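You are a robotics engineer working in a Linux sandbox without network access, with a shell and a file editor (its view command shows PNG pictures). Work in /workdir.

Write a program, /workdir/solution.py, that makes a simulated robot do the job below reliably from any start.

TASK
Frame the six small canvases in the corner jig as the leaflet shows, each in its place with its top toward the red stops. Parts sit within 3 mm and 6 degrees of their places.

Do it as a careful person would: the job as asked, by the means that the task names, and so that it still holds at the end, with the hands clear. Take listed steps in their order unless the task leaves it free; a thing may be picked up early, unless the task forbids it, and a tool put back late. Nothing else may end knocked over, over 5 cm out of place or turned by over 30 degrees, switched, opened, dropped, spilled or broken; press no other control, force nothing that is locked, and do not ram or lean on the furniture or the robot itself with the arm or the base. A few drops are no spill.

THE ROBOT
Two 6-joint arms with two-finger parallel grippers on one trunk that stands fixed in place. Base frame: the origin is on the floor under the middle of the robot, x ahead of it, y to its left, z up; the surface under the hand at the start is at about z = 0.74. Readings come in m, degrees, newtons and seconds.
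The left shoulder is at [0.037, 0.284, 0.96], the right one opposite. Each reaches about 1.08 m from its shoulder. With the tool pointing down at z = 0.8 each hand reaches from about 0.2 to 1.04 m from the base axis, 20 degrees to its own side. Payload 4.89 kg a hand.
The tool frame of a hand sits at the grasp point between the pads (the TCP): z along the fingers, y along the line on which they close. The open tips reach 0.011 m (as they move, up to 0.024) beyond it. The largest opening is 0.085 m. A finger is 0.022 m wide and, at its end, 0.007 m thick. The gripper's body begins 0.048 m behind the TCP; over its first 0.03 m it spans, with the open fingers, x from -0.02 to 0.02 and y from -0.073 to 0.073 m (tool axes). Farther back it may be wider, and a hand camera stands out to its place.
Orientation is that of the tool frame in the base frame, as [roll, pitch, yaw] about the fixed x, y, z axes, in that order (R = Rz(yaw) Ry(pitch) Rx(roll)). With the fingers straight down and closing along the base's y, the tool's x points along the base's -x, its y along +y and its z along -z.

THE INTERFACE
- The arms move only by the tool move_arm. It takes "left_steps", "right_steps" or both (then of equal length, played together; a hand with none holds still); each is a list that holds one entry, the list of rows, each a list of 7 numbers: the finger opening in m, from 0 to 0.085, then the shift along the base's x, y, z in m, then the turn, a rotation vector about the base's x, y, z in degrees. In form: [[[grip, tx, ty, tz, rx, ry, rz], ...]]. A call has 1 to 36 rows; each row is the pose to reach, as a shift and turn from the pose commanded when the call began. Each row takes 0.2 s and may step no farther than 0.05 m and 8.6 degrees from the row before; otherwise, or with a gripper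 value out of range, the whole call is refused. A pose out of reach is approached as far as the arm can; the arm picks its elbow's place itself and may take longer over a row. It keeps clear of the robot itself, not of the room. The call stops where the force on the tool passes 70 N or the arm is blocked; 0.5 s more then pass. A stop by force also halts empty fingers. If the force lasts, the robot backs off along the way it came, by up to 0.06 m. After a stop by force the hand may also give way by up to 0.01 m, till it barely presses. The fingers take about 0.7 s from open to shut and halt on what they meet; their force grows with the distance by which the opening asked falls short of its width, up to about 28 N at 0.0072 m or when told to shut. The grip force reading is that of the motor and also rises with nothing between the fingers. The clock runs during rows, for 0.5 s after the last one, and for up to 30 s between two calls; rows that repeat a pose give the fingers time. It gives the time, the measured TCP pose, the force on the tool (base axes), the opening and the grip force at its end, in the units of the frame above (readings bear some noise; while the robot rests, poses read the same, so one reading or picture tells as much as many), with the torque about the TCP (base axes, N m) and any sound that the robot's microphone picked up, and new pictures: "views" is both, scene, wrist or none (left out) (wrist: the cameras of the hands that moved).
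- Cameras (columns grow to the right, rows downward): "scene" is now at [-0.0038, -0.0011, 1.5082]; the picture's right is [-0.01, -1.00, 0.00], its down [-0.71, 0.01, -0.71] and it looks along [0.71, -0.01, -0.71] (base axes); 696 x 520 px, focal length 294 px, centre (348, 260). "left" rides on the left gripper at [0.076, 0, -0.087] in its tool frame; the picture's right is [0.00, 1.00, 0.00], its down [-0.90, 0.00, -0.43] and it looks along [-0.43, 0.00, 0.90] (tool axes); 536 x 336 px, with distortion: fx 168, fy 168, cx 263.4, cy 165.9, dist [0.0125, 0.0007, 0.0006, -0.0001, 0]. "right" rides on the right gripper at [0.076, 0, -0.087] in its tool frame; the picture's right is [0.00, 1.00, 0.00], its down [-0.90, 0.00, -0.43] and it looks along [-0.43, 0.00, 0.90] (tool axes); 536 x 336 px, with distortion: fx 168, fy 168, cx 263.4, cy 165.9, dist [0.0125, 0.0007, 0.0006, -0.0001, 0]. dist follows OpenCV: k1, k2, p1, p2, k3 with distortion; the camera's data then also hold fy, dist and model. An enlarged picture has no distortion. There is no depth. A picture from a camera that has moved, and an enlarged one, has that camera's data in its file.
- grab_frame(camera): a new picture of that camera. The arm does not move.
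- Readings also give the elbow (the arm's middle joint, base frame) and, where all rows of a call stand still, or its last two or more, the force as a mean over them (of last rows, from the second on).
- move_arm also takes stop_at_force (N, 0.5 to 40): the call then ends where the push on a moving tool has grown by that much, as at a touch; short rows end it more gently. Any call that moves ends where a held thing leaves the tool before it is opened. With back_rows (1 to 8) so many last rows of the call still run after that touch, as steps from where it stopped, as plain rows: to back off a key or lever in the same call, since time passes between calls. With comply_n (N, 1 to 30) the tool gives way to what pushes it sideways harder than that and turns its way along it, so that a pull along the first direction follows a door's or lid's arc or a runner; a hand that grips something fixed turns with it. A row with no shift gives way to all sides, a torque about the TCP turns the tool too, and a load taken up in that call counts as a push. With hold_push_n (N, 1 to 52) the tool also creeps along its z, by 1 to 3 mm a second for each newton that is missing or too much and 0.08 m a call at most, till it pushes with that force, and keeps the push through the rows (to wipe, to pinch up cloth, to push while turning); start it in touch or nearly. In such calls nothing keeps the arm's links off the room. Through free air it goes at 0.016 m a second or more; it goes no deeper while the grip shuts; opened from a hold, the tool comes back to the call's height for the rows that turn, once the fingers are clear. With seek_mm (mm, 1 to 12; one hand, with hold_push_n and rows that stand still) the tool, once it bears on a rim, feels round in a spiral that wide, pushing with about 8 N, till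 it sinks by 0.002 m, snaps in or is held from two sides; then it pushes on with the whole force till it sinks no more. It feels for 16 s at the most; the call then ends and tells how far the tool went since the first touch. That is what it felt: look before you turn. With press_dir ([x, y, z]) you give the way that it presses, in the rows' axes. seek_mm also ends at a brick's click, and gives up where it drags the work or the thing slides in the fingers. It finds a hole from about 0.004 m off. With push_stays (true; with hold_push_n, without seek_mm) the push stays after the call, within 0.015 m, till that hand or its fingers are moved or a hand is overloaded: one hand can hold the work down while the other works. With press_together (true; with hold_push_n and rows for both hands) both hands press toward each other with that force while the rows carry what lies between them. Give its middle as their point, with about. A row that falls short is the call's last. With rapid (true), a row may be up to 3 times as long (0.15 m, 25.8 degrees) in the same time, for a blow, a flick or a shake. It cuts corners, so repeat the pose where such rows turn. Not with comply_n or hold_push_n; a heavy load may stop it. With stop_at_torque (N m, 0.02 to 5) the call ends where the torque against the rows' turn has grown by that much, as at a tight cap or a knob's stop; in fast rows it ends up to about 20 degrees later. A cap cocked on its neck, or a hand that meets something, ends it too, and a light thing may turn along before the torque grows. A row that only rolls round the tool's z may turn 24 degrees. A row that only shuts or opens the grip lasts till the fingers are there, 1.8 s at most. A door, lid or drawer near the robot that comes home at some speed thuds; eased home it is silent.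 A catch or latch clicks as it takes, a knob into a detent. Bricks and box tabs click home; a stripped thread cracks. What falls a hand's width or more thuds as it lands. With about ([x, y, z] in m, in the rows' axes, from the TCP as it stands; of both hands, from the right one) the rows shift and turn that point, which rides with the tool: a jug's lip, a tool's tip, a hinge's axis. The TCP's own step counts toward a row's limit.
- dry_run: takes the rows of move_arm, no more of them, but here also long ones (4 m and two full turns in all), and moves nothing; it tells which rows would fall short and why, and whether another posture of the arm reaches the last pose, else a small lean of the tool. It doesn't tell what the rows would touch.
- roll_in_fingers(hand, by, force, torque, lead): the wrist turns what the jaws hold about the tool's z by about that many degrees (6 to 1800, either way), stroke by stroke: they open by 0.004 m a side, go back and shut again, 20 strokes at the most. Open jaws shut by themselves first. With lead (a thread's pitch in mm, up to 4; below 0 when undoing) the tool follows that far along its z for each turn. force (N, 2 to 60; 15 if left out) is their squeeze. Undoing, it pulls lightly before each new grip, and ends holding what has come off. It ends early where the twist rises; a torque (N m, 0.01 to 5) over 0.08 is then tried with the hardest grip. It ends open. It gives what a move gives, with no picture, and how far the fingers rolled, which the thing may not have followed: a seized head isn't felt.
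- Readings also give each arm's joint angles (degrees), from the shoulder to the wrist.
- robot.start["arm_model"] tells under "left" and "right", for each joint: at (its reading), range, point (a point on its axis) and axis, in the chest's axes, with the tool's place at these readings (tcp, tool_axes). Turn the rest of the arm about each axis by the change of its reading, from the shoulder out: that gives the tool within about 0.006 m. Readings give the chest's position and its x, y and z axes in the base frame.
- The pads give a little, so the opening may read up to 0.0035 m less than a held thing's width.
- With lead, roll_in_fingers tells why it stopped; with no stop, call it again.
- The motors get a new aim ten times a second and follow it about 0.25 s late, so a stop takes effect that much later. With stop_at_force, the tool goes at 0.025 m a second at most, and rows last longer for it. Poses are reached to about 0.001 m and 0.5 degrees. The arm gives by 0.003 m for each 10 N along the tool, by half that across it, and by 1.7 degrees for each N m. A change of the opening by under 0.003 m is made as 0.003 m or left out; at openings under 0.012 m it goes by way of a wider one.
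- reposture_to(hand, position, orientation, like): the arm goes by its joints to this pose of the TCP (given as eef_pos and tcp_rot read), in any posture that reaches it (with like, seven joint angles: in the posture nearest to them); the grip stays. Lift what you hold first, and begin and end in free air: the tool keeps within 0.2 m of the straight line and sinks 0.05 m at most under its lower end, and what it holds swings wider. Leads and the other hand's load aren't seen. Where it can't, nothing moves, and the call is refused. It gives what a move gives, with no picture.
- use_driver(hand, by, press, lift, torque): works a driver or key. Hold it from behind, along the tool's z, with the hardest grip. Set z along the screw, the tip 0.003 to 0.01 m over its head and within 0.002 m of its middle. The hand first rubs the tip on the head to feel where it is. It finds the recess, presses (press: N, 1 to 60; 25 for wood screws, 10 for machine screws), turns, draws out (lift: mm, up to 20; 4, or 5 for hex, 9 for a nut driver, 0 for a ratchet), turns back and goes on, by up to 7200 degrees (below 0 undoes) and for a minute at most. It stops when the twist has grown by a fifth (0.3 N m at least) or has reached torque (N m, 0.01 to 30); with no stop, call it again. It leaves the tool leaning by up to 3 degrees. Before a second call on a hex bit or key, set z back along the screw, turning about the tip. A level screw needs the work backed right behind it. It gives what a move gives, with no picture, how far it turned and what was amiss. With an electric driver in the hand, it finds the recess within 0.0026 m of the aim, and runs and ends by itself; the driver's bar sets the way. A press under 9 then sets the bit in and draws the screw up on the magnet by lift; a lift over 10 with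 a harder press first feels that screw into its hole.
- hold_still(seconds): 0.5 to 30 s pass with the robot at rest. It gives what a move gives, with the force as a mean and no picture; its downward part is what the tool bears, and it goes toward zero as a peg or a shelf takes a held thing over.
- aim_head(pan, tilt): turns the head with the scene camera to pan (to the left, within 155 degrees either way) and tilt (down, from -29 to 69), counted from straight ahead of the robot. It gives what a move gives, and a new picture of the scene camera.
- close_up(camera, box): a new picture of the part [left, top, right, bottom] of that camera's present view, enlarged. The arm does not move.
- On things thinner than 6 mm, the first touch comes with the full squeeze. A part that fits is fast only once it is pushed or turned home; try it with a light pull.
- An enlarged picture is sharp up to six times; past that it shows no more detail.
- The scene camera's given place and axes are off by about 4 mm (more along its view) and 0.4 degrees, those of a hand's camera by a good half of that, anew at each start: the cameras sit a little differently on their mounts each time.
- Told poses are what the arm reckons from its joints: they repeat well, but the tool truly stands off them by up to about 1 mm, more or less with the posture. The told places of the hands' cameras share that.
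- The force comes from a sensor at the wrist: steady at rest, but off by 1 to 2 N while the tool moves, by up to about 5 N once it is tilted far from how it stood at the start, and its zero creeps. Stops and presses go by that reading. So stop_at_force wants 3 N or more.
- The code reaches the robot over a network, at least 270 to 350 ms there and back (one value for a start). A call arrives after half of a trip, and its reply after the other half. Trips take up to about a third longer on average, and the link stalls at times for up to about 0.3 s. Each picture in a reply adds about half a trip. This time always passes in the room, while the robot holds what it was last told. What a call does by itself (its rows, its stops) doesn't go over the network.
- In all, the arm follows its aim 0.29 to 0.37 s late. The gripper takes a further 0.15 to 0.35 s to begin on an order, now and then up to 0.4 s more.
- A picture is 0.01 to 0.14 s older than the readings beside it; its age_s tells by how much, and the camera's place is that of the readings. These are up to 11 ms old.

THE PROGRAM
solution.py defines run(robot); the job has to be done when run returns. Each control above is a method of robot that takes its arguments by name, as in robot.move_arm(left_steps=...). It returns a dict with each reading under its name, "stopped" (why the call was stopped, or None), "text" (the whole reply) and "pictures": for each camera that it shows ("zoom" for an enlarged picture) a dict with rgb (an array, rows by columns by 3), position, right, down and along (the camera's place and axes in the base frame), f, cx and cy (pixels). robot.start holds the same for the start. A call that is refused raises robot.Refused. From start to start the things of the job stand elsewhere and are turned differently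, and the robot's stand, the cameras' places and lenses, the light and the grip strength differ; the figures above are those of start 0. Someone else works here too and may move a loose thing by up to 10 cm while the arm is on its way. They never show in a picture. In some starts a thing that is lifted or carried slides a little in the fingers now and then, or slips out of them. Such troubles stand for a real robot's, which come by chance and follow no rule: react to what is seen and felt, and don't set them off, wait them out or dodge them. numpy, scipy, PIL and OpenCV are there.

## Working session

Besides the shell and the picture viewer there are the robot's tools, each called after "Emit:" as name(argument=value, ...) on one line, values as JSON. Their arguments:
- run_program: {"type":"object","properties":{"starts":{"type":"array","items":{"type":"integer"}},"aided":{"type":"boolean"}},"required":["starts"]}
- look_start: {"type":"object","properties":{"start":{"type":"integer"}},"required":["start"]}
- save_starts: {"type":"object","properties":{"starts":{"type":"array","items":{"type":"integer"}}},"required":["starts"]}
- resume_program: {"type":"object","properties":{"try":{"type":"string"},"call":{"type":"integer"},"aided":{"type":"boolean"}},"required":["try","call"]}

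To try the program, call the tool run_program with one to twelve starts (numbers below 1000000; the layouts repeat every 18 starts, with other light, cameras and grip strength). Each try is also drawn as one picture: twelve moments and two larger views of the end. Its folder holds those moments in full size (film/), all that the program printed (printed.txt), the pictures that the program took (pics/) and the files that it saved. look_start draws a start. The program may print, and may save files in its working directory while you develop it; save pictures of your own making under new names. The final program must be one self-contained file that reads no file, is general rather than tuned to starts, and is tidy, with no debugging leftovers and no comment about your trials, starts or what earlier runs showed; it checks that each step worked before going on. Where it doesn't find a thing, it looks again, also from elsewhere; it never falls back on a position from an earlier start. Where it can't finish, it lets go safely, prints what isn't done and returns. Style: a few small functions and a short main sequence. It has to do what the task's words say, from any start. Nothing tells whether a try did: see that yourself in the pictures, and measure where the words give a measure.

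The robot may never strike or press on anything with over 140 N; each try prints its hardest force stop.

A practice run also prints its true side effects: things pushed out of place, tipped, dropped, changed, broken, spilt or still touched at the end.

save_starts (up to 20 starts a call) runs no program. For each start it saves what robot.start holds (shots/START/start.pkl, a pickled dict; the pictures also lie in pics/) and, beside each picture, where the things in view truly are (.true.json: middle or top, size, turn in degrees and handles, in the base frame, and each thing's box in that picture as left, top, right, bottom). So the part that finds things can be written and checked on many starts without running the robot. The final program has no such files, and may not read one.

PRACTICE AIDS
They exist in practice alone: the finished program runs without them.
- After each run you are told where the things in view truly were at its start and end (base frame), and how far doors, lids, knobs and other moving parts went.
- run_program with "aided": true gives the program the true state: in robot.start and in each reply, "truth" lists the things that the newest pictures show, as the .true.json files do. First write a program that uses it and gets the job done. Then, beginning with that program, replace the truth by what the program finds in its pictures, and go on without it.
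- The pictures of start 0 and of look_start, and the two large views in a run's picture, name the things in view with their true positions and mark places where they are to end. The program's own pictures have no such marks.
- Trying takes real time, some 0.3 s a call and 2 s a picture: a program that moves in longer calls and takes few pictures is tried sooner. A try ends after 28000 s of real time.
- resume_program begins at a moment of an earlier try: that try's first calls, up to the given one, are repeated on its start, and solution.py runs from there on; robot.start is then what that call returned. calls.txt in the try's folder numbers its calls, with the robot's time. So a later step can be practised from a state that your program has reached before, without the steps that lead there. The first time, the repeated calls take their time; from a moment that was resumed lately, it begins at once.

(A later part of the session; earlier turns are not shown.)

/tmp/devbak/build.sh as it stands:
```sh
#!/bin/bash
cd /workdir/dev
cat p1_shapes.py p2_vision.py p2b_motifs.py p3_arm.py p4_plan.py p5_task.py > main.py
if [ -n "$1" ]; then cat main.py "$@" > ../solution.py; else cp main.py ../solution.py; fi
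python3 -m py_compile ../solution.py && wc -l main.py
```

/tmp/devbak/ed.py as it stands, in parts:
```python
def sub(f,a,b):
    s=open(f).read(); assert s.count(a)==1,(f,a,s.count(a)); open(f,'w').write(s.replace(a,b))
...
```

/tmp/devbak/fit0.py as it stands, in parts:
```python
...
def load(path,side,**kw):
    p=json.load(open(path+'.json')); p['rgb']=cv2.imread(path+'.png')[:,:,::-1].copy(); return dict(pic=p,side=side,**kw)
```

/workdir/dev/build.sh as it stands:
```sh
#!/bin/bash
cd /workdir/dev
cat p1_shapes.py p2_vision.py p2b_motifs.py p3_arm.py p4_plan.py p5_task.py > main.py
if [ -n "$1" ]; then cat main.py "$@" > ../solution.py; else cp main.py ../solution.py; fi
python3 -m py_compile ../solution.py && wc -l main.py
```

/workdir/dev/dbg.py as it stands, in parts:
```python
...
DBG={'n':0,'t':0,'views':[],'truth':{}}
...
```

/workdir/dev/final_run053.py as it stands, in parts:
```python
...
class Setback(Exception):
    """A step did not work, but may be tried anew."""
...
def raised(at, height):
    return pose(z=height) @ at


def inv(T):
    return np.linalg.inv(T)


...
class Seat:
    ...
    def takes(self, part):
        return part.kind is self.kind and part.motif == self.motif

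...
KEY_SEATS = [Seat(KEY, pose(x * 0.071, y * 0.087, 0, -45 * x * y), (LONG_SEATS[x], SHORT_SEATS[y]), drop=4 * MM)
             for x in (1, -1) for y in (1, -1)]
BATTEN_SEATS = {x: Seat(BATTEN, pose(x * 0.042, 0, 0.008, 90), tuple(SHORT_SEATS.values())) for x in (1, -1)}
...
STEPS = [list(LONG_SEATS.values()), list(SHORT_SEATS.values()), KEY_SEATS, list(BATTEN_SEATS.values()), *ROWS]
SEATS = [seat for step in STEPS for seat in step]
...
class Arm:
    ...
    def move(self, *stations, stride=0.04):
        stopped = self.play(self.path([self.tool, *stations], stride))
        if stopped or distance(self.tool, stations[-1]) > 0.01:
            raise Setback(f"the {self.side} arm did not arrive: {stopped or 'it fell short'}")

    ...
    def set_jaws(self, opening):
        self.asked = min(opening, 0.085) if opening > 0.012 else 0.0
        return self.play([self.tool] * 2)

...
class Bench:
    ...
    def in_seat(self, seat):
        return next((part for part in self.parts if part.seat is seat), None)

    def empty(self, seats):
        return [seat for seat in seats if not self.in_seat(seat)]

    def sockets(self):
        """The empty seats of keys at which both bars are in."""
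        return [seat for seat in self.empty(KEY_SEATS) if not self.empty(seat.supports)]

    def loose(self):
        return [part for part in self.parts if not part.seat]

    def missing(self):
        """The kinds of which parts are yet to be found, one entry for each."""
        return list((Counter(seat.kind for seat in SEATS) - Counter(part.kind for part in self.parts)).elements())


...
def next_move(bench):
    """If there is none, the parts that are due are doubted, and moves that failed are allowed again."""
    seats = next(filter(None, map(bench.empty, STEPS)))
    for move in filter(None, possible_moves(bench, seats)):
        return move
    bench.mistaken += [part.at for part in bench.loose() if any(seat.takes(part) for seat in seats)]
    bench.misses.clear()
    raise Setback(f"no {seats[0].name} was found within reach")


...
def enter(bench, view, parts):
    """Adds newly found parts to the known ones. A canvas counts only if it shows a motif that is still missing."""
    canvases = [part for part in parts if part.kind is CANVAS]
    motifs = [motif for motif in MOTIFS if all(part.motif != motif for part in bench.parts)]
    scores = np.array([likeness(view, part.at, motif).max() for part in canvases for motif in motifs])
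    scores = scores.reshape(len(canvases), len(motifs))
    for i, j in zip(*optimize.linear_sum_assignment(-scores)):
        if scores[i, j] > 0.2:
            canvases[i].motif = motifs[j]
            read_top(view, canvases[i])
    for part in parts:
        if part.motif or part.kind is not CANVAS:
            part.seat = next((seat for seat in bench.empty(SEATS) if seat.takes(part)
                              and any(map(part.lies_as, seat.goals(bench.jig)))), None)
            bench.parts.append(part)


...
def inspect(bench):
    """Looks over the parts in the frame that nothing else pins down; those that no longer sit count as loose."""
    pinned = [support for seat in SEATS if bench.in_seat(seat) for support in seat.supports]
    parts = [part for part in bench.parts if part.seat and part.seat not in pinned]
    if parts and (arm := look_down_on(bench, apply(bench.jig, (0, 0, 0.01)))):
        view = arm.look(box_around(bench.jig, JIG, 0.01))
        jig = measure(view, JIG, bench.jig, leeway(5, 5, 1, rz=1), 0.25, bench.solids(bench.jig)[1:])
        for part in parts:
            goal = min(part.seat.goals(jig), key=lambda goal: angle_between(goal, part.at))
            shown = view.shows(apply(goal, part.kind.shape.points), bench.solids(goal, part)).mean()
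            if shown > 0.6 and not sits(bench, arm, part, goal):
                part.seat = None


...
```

View /tmp/g.png

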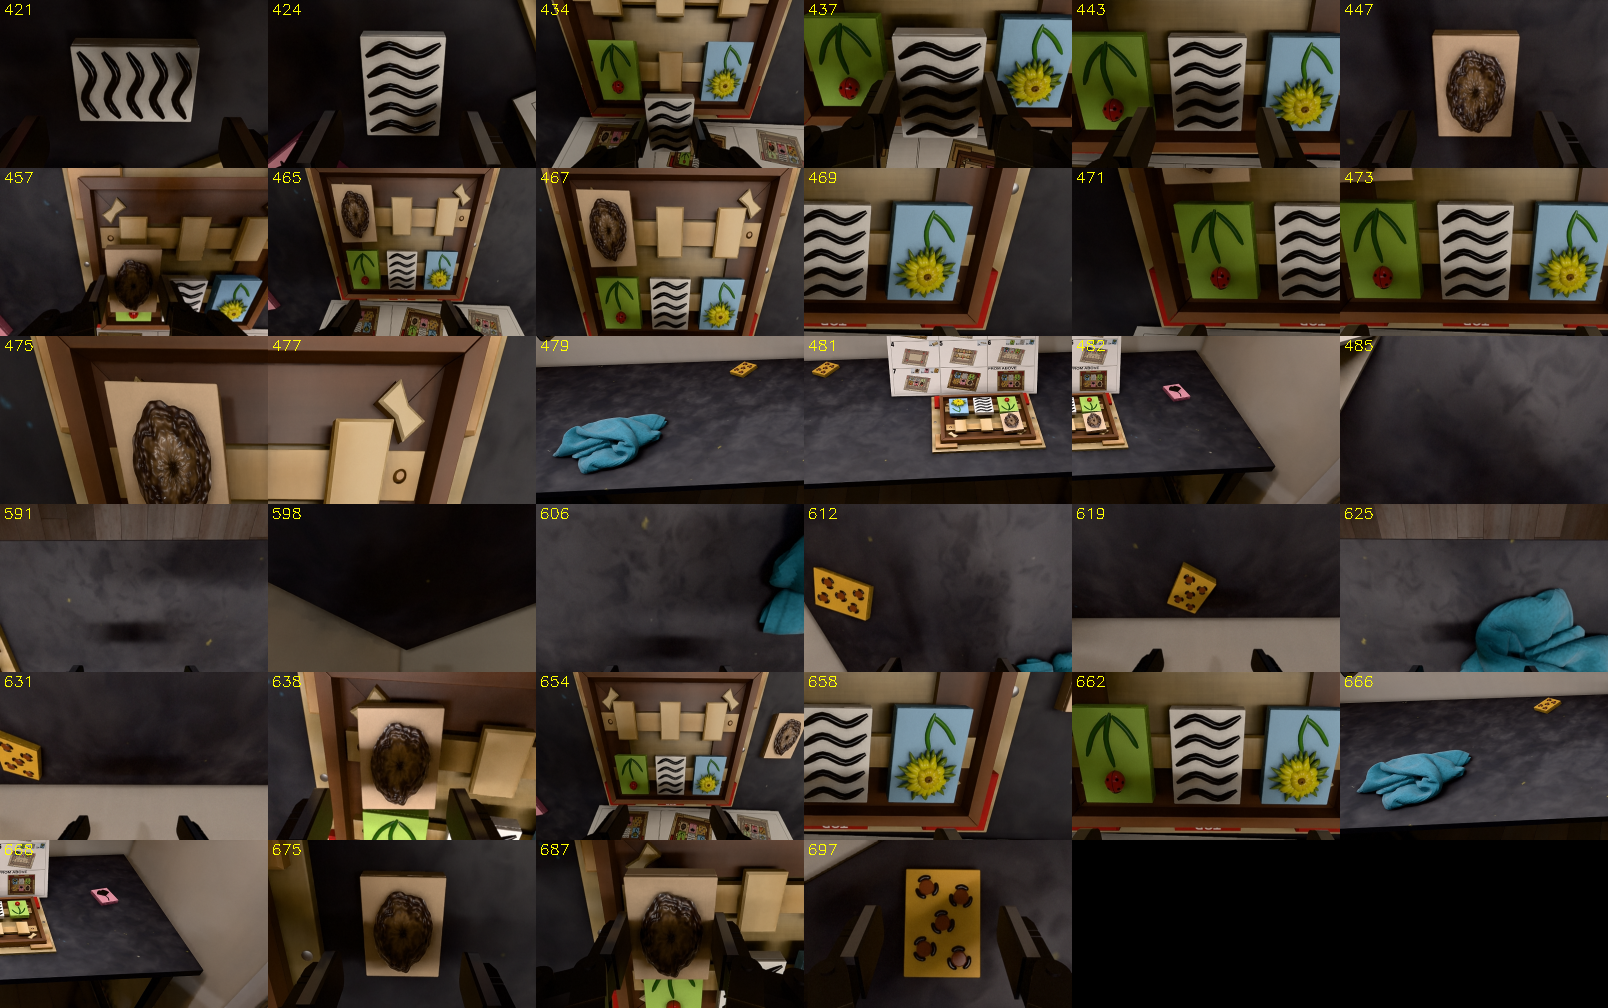

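```bash
cd /workdir/dev && python3 - <<'EOF'
from ed import *
sub('p4_plan.py','''    def sockets(self):''','''    def due(self):
        """The empty seats of the first step that is not done."""
        return next(filter(None, map(self.empty, STEPS)), [])

    def sockets(self):''')
sub('p4_plan.py','''    seats = next(filter(None, map(bench.empty, STEPS)))
''','''    seats = bench.due()
''')
f='p5_task.py'
sub(f,'''    """Adds newly found parts to the known ones. A canvas counts only if it shows a motif that is still missing."""''',
'''    """Adds newly found parts to the known ones. A canvas counts only if it shows a motif that is still missing.
    A part that lies in its seat before it is due counts as loose, since it may hide one that comes first."""''')
sub(f,'''next((seat for seat in bench.empty(SEATS) if seat.takes(part)''','''next((seat for seat in bench.due() if seat.takes(part)''')
sub(f,'''    """Looks over the parts in the frame that nothing else pins down; those that no longer sit count as loose."""
    pinned = [support for seat in SEATS if bench.in_seat(seat) for support in seat.supports]
''','''    """Looks over the parts in the frame that could have shifted; those that no longer sit count as loose.
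    Keys are held by their sockets, and any part that carries another is pinned down by it."""
    pinned = KEY_SEATS + [support for seat in SEATS if bench.in_seat(seat) for support in seat.supports]
''')
open('x_seat.py','w').write('''

_ins=insert; DBG['done']=set(); DBG['cap']=2200
def insert(arm,goal,seat):
    wanted=seat is BATTEN_SEATS[1] or seat.motif in ('dandelion','leopard','knot')
    if not wanted or seat in DBG['done']: return _ins(arm,goal,seat)
    DBG['done'].add(seat); asked=arm.asked; h=random.choice([.010,.016,.028])
    arm.move(raised(goal,.028)@inv(arm.load.in_hand)); arm.move(raised(goal,h)@inv(arm.load.in_hand),stride=.004)
    arm.set_jaws(asked+.012); print('   FORCED over seat',seat.name,h); raise Setback('forced')
''')
EOF
./build.sh dbg.py x_seat.py
```

```text
1594 main.py
```

Emit:
run_program(starts=[1,4,7], aided=true)

```text
start 1: the program ran to its end; ended at 1175 s after 588 calls; force stops 0; side effects: none; picture: runs/054_start1/film.png
truly, at the start (base frame, m): long frame bar middle [0.555, -0.007, 0.752], turned 0.0 degrees; short frame bar middle [0.571, 0.062, 0.752], turned 4.0 degrees; long frame bar middle [0.565, -0.398, 0.752], turned 0.0 degrees; short frame bar middle [0.549, -0.481, 0.752], turned 2.0 degrees; bow tie key middle [0.459, -0.352, 0.747], turned -156.0 degrees; bow tie key middle [0.707, -0.536, 0.747], turned 43.0 degrees; bow tie key middle [0.447, 0.231, 0.747], turned -123.0 degrees; bow tie key middle [0.522, 0.134, 0.747], turned -49.0 degrees; mounting batten middle [0.722, 0.22, 0.748], turned 70.0 degrees; mounting batten middle [0.548, -0.56, 0.748], turned -4.0 degrees; dandelion canvas middle [0.657, -0.636, 0.751], turned 92.0 degrees; zebra canvas middle [0.448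, -0.282, 0.748], turned 47.0 degrees; ladybird canvas middle [0.714, -0.006, 0.751], turned 0.0 degrees; leopard canvas middle [0.514, 0.315, 0.748], turned -174.0 degrees; ginkgo canvas middle [0.866, -0.591, 0.748], turned -131.0 degrees; knot canvas middle [0.845, 0.089, 0.75], turned 4.0 degrees
truly, at the end (base frame, m): long frame bar middle [0.536, -0.205, 0.761], turned -90.0 degrees; short frame bar middle [0.614, -0.11, 0.761], turned 180.0 degrees; long frame bar middle [0.694, -0.205, 0.761], turned 90.0 degrees; short frame bar middle [0.614, -0.3, 0.761], turned 0.0 degrees; bow tie key middle [0.544, -0.292, 0.756], turned 135.0 degrees; bow tie key middle [0.686, -0.292, 0.756], turned 43.0 degrees; bow tie key middle [0.544, -0.118, 0.756], turned -135.0 degrees; bow tie key middle [0.686, -0.118, 0.756], turned -43.0 degrees; mounting batten middle [0.572, -0.205, 0.765], turned 90.0 degrees; mounting batten middle [0.656, -0.205, 0.765], turned 90.0 degrees; dandelion canvas middle [0.656, -0.139, 0.776], turned -90.0 degrees; zebra canvas middle [0.656, -0.205, 0.773], turned 90.0 degrees; ladybird canvas middle [0.656, -0.271, 0.776], turned -90.0 degrees; leopard canvas middle [0.572, -0.139, 0.773], turned -90.0 degrees; ginkgo canvas middle [0.572, -0.205, 0.773], turned -90.0 degrees; knot canvas middle [0.572, -0.271, 0.775], turned -90.0 degrees
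                                                                                                                                                                                                                                                                                                                                                                                                                                                                                                                                                                                                                                                                                                                                                                                                                                                                                                                                                                                                                                                                                                                                                                                                                                                                                                                                                                                                                                                                                                                                                                                                                                                                                                                                                                                                                                                                                                                                                                                                                                                                                                                                                                                                                                                                                                                                                                                                                                                                                                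                                                                                                  .

start 4: the program ran to its end; ended at 1148 s after 552 calls; force stops 0; side effects: none; picture: runs/054_start4/film.png
truly, at the start (base frame, m): long frame bar middle [0.572, 0.092, 0.752], turned -2.0 degrees; short frame bar middle [0.55, 0.17, 0.752], turned 0.0 degrees; long frame bar middle [0.559, -0.285, 0.752], turned 170.0 degrees; short frame bar middle [0.541, -0.377, 0.752], turned -2.0 degrees; bow tie key middle [0.492, -0.543, 0.747], turned 5.0 degrees; bow tie key middle [0.726, -0.27, 0.747], turned -25.0 degrees; bow tie key middle [0.763, 0.3, 0.747], turned 104.0 degrees; bow tie key middle [0.436, 0.298, 0.747], turned -82.0 degrees; mounting batten middle [0.599, 0.241, 0.748], turned -2.0 degrees; mounting batten middle [0.565, -0.45, 0.748], turned 0.0 degrees; dandelion canvas middle [0.836, -0.518, 0.751], turned -118.0 degrees; zebra canvas middle [0.727, -0.378, 0.748], turned 100.0 degrees; ladybird canvas middle [0.788, 0.213, 0.751], turned 24.0 degrees; leopard canvas middle [0.54, 0.415, 0.748], turned -144.0 degrees; ginkgo canvas middle [0.733, -0.479, 0.748], turned 114.0 degrees; knot canvas middle [0.674, 0.385, 0.75], turned -104.0 degrees
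truly, at the end (base frame, m): long frame bar middle [0.536, -0.105, 0.761], turned -90.0 degrees; short frame bar middle [0.615, -0.01, 0.761], turned -180.0 degrees; long frame bar middle [0.694, -0.105, 0.761], turned 90.0 degrees; short frame bar middle [0.615, -0.2, 0.761], turned 0.0 degrees; bow tie key middle [0.544, -0.192, 0.756], turned -45.0 degrees; bow tie key middle [0.686, -0.018, 0.756], turned 135.0 degrees; bow tie key middle [0.544, -0.018, 0.756], turned -135.0 degrees; mounting batten middle [0.573, -0.104, 0.765], turned -90.0 degrees; mounting batten middle [0.657, -0.105, 0.765], turned 90.0 degrees; dandelion canvas middle [0.657, -0.039, 0.776], turned -90.0 degrees; zebra canvas middle [0.657, -0.105, 0.773], turned 90.0 degrees; ladybird canvas middle [0.657, -0.171, 0.776], turned -90.0 degrees; leopard canvas middle [0.573, -0.038, 0.773], turned -90.0 degrees; ginkgo canvas middle [0.573, -0.104, 0.773], turned -90.0 degrees; knot canvas middle [0.573, -0.17, 0.775], turned -90.0 degrees
                                                                                                                                                                                                                                                                                                                                                                                                                                                                                                                                                                                                                                                                                                                                                                                                                                                                                                                                                                                                                                                                                                                                                                                                                                                                                                                                                                                                                 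                                                                                                                                                                                                                                                                                                                                                                                                                                                                                                                                                                                                                                                                                                                                                                                                                                                                                                                                                                                                                                                                                                                                                                                 .

start 7: the program ran to its end; ended at 1177 s after 578 calls; force stops 0; side effects: none; picture: runs/054_start7/film.png
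truly, at the start (base frame, m): long frame bar middle [0.591, 0.089, 0.752], turned 1.0 degrees; short frame bar middle [0.569, 0.316, 0.752], turned -153.0 degrees; long frame bar middle [0.627, -0.325, 0.752], turned 1.0 degrees; short frame bar middle [0.624, -0.423, 0.752], turned -1.0 degrees; bow tie key middle [0.647, -0.584, 0.747], turned -86.0 degrees; bow tie key middle [0.812, -0.592, 0.747], turned 34.0 degrees; bow tie key middle [0.693, -0.006, 0.747], turned -6.0 degrees; bow tie key middle [0.751, 0.144, 0.747], turned 27.0 degrees; mounting batten middle [0.586, 0.173, 0.748], turned 10.0 degrees; mounting batten middle [0.625, -0.51, 0.748], turned 8.0 degrees; dandelion canvas middle [0.805, -0.478, 0.751], turned -1.0 degrees; zebra canvas middle [0.784, -0.392, 0.748], turned -89.0 degrees; ladybird canvas middle [0.877, 0.127, 0.751], turned 83.0 degrees; leopard canvas middle [0.81, 0.273, 0.748], turned 138.0 degrees; ginkgo canvas middle [0.958, -0.469, 0.748], turned -145.0 degrees; knot canvas middle [0.863, 0.387, 0.75], turned -89.0 degrees
truly, at the end (base frame, m): long frame bar middle [0.586, -0.155, 0.761], turned -90.0 degrees; short frame bar middle [0.665, -0.06, 0.761], turned -180.0 degrees; long frame bar middle [0.744, -0.155, 0.761], turned 90.0 degrees; short frame bar middle [0.665, -0.25, 0.761], turned 0.0 degrees; bow tie key middle [0.736, -0.242, 0.756], turned 46.0 degrees; bow tie key middle [0.736, -0.068, 0.756], turned -45.0 degrees; bow tie key middle [0.594, -0.068, 0.756], turned 45.0 degrees; mounting batten middle [0.623, -0.156, 0.765], turned -90.0 degrees; mounting batten middle [0.707, -0.155, 0.765], turned 90.0 degrees; dandelion canvas middle [0.707, -0.089, 0.776], turned -90.0 degrees; zebra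 canvas middle [0.706, -0.155, 0.773], turned -90.0 degrees; ladybird canvas middle [0.707, -0.221, 0.776], turned -90.0 degrees; leopard canvas middle [0.623, -0.089, 0.773], turned -90.0 degrees; ginkgo canvas middle [0.622, -0.156, 0.773], turned -90.0 degrees; knot canvas middle [0.622, -0.222, 0.775], turned -90.0 degrees
                                                                                                                                                                                                                                                                                                                                                                                                                                                                                                                                                                                                                                                                                                                                                                                                                                                                                                                                                                                                                                                                                                                                                                                                                                                                                                                                                                                                                                                                                                                                                                                                                                                                                                                                                                                                                                                                                                                                                                                                                                                                                                                                                       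                                                                                                                                                                                                                                                                                                                                                                                                                                           .
```

```bash
cd /workdir/dev && ./build.sh; for s in 1 4 7; do echo == $s; grep "FORCED\|ENTER\|UNSEATED\|VERDICT\|Setback: [^f]" ../runs/054_start$s/printed.txt | cut -c1-62; done; diff ../solution.py final_run053.py | grep -c '^[<>]'; awk 'length>120' ../solution.py | wc -l
```

```text
1594 main.py
== 1
Setback: the bow tie key was not gripped
   FORCED over seat batten 0.028
   ENTER batten in  leaning truth [0.659, -0.205, 0.769] off [
   FORCED over seat dandelion canvas 0.028
   ENTER dandelion in seat level truth [0.656, -0.139, 0.776] 
   FORCED over seat knot canvas 0.028
   ENTER knot in seat level truth [0.572, -0.271, 0.775] off [
   FORCED over seat leopard canvas 0.028
   ENTER leopard in seat level truth [0.573, -0.139, 0.773] of
VERDICT OK worst 2.3
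== 4
   FORCED over seat batten 0.016
   ENTER batten in seat level truth [0.657, -0.105, 0.765] off
   FORCED over seat dandelion canvas 0.01
   ENTER dandelion in seat level truth [0.657, -0.039, 0.776] 
   FORCED over seat knot canvas 0.028
   ENTER knot in seat level truth [0.573, -0.17, 0.775] off [ 
   FORCED over seat leopard canvas 0.016
   ENTER leopard in seat level truth [0.573, -0.038, 0.773] of
VERDICT OK worst 1.2
== 7
Setback: the long bar was not gripped
   FORCED over seat batten 0.01
   ENTER batten in seat level truth [0.707, -0.155, 0.765] off
   FORCED over seat dandelion canvas 0.016
   ENTER dandelion in seat level truth [0.707, -0.089, 0.776] 
   FORCED over seat knot canvas 0.01
   ENTER knot in seat level truth [0.622, -0.222, 0.775] off [
   FORCED over seat leopard canvas 0.016
   ENTER leopard in seat level truth [0.623, -0.089, 0.773] of
VERDICT OK worst 2.2
16
0
```

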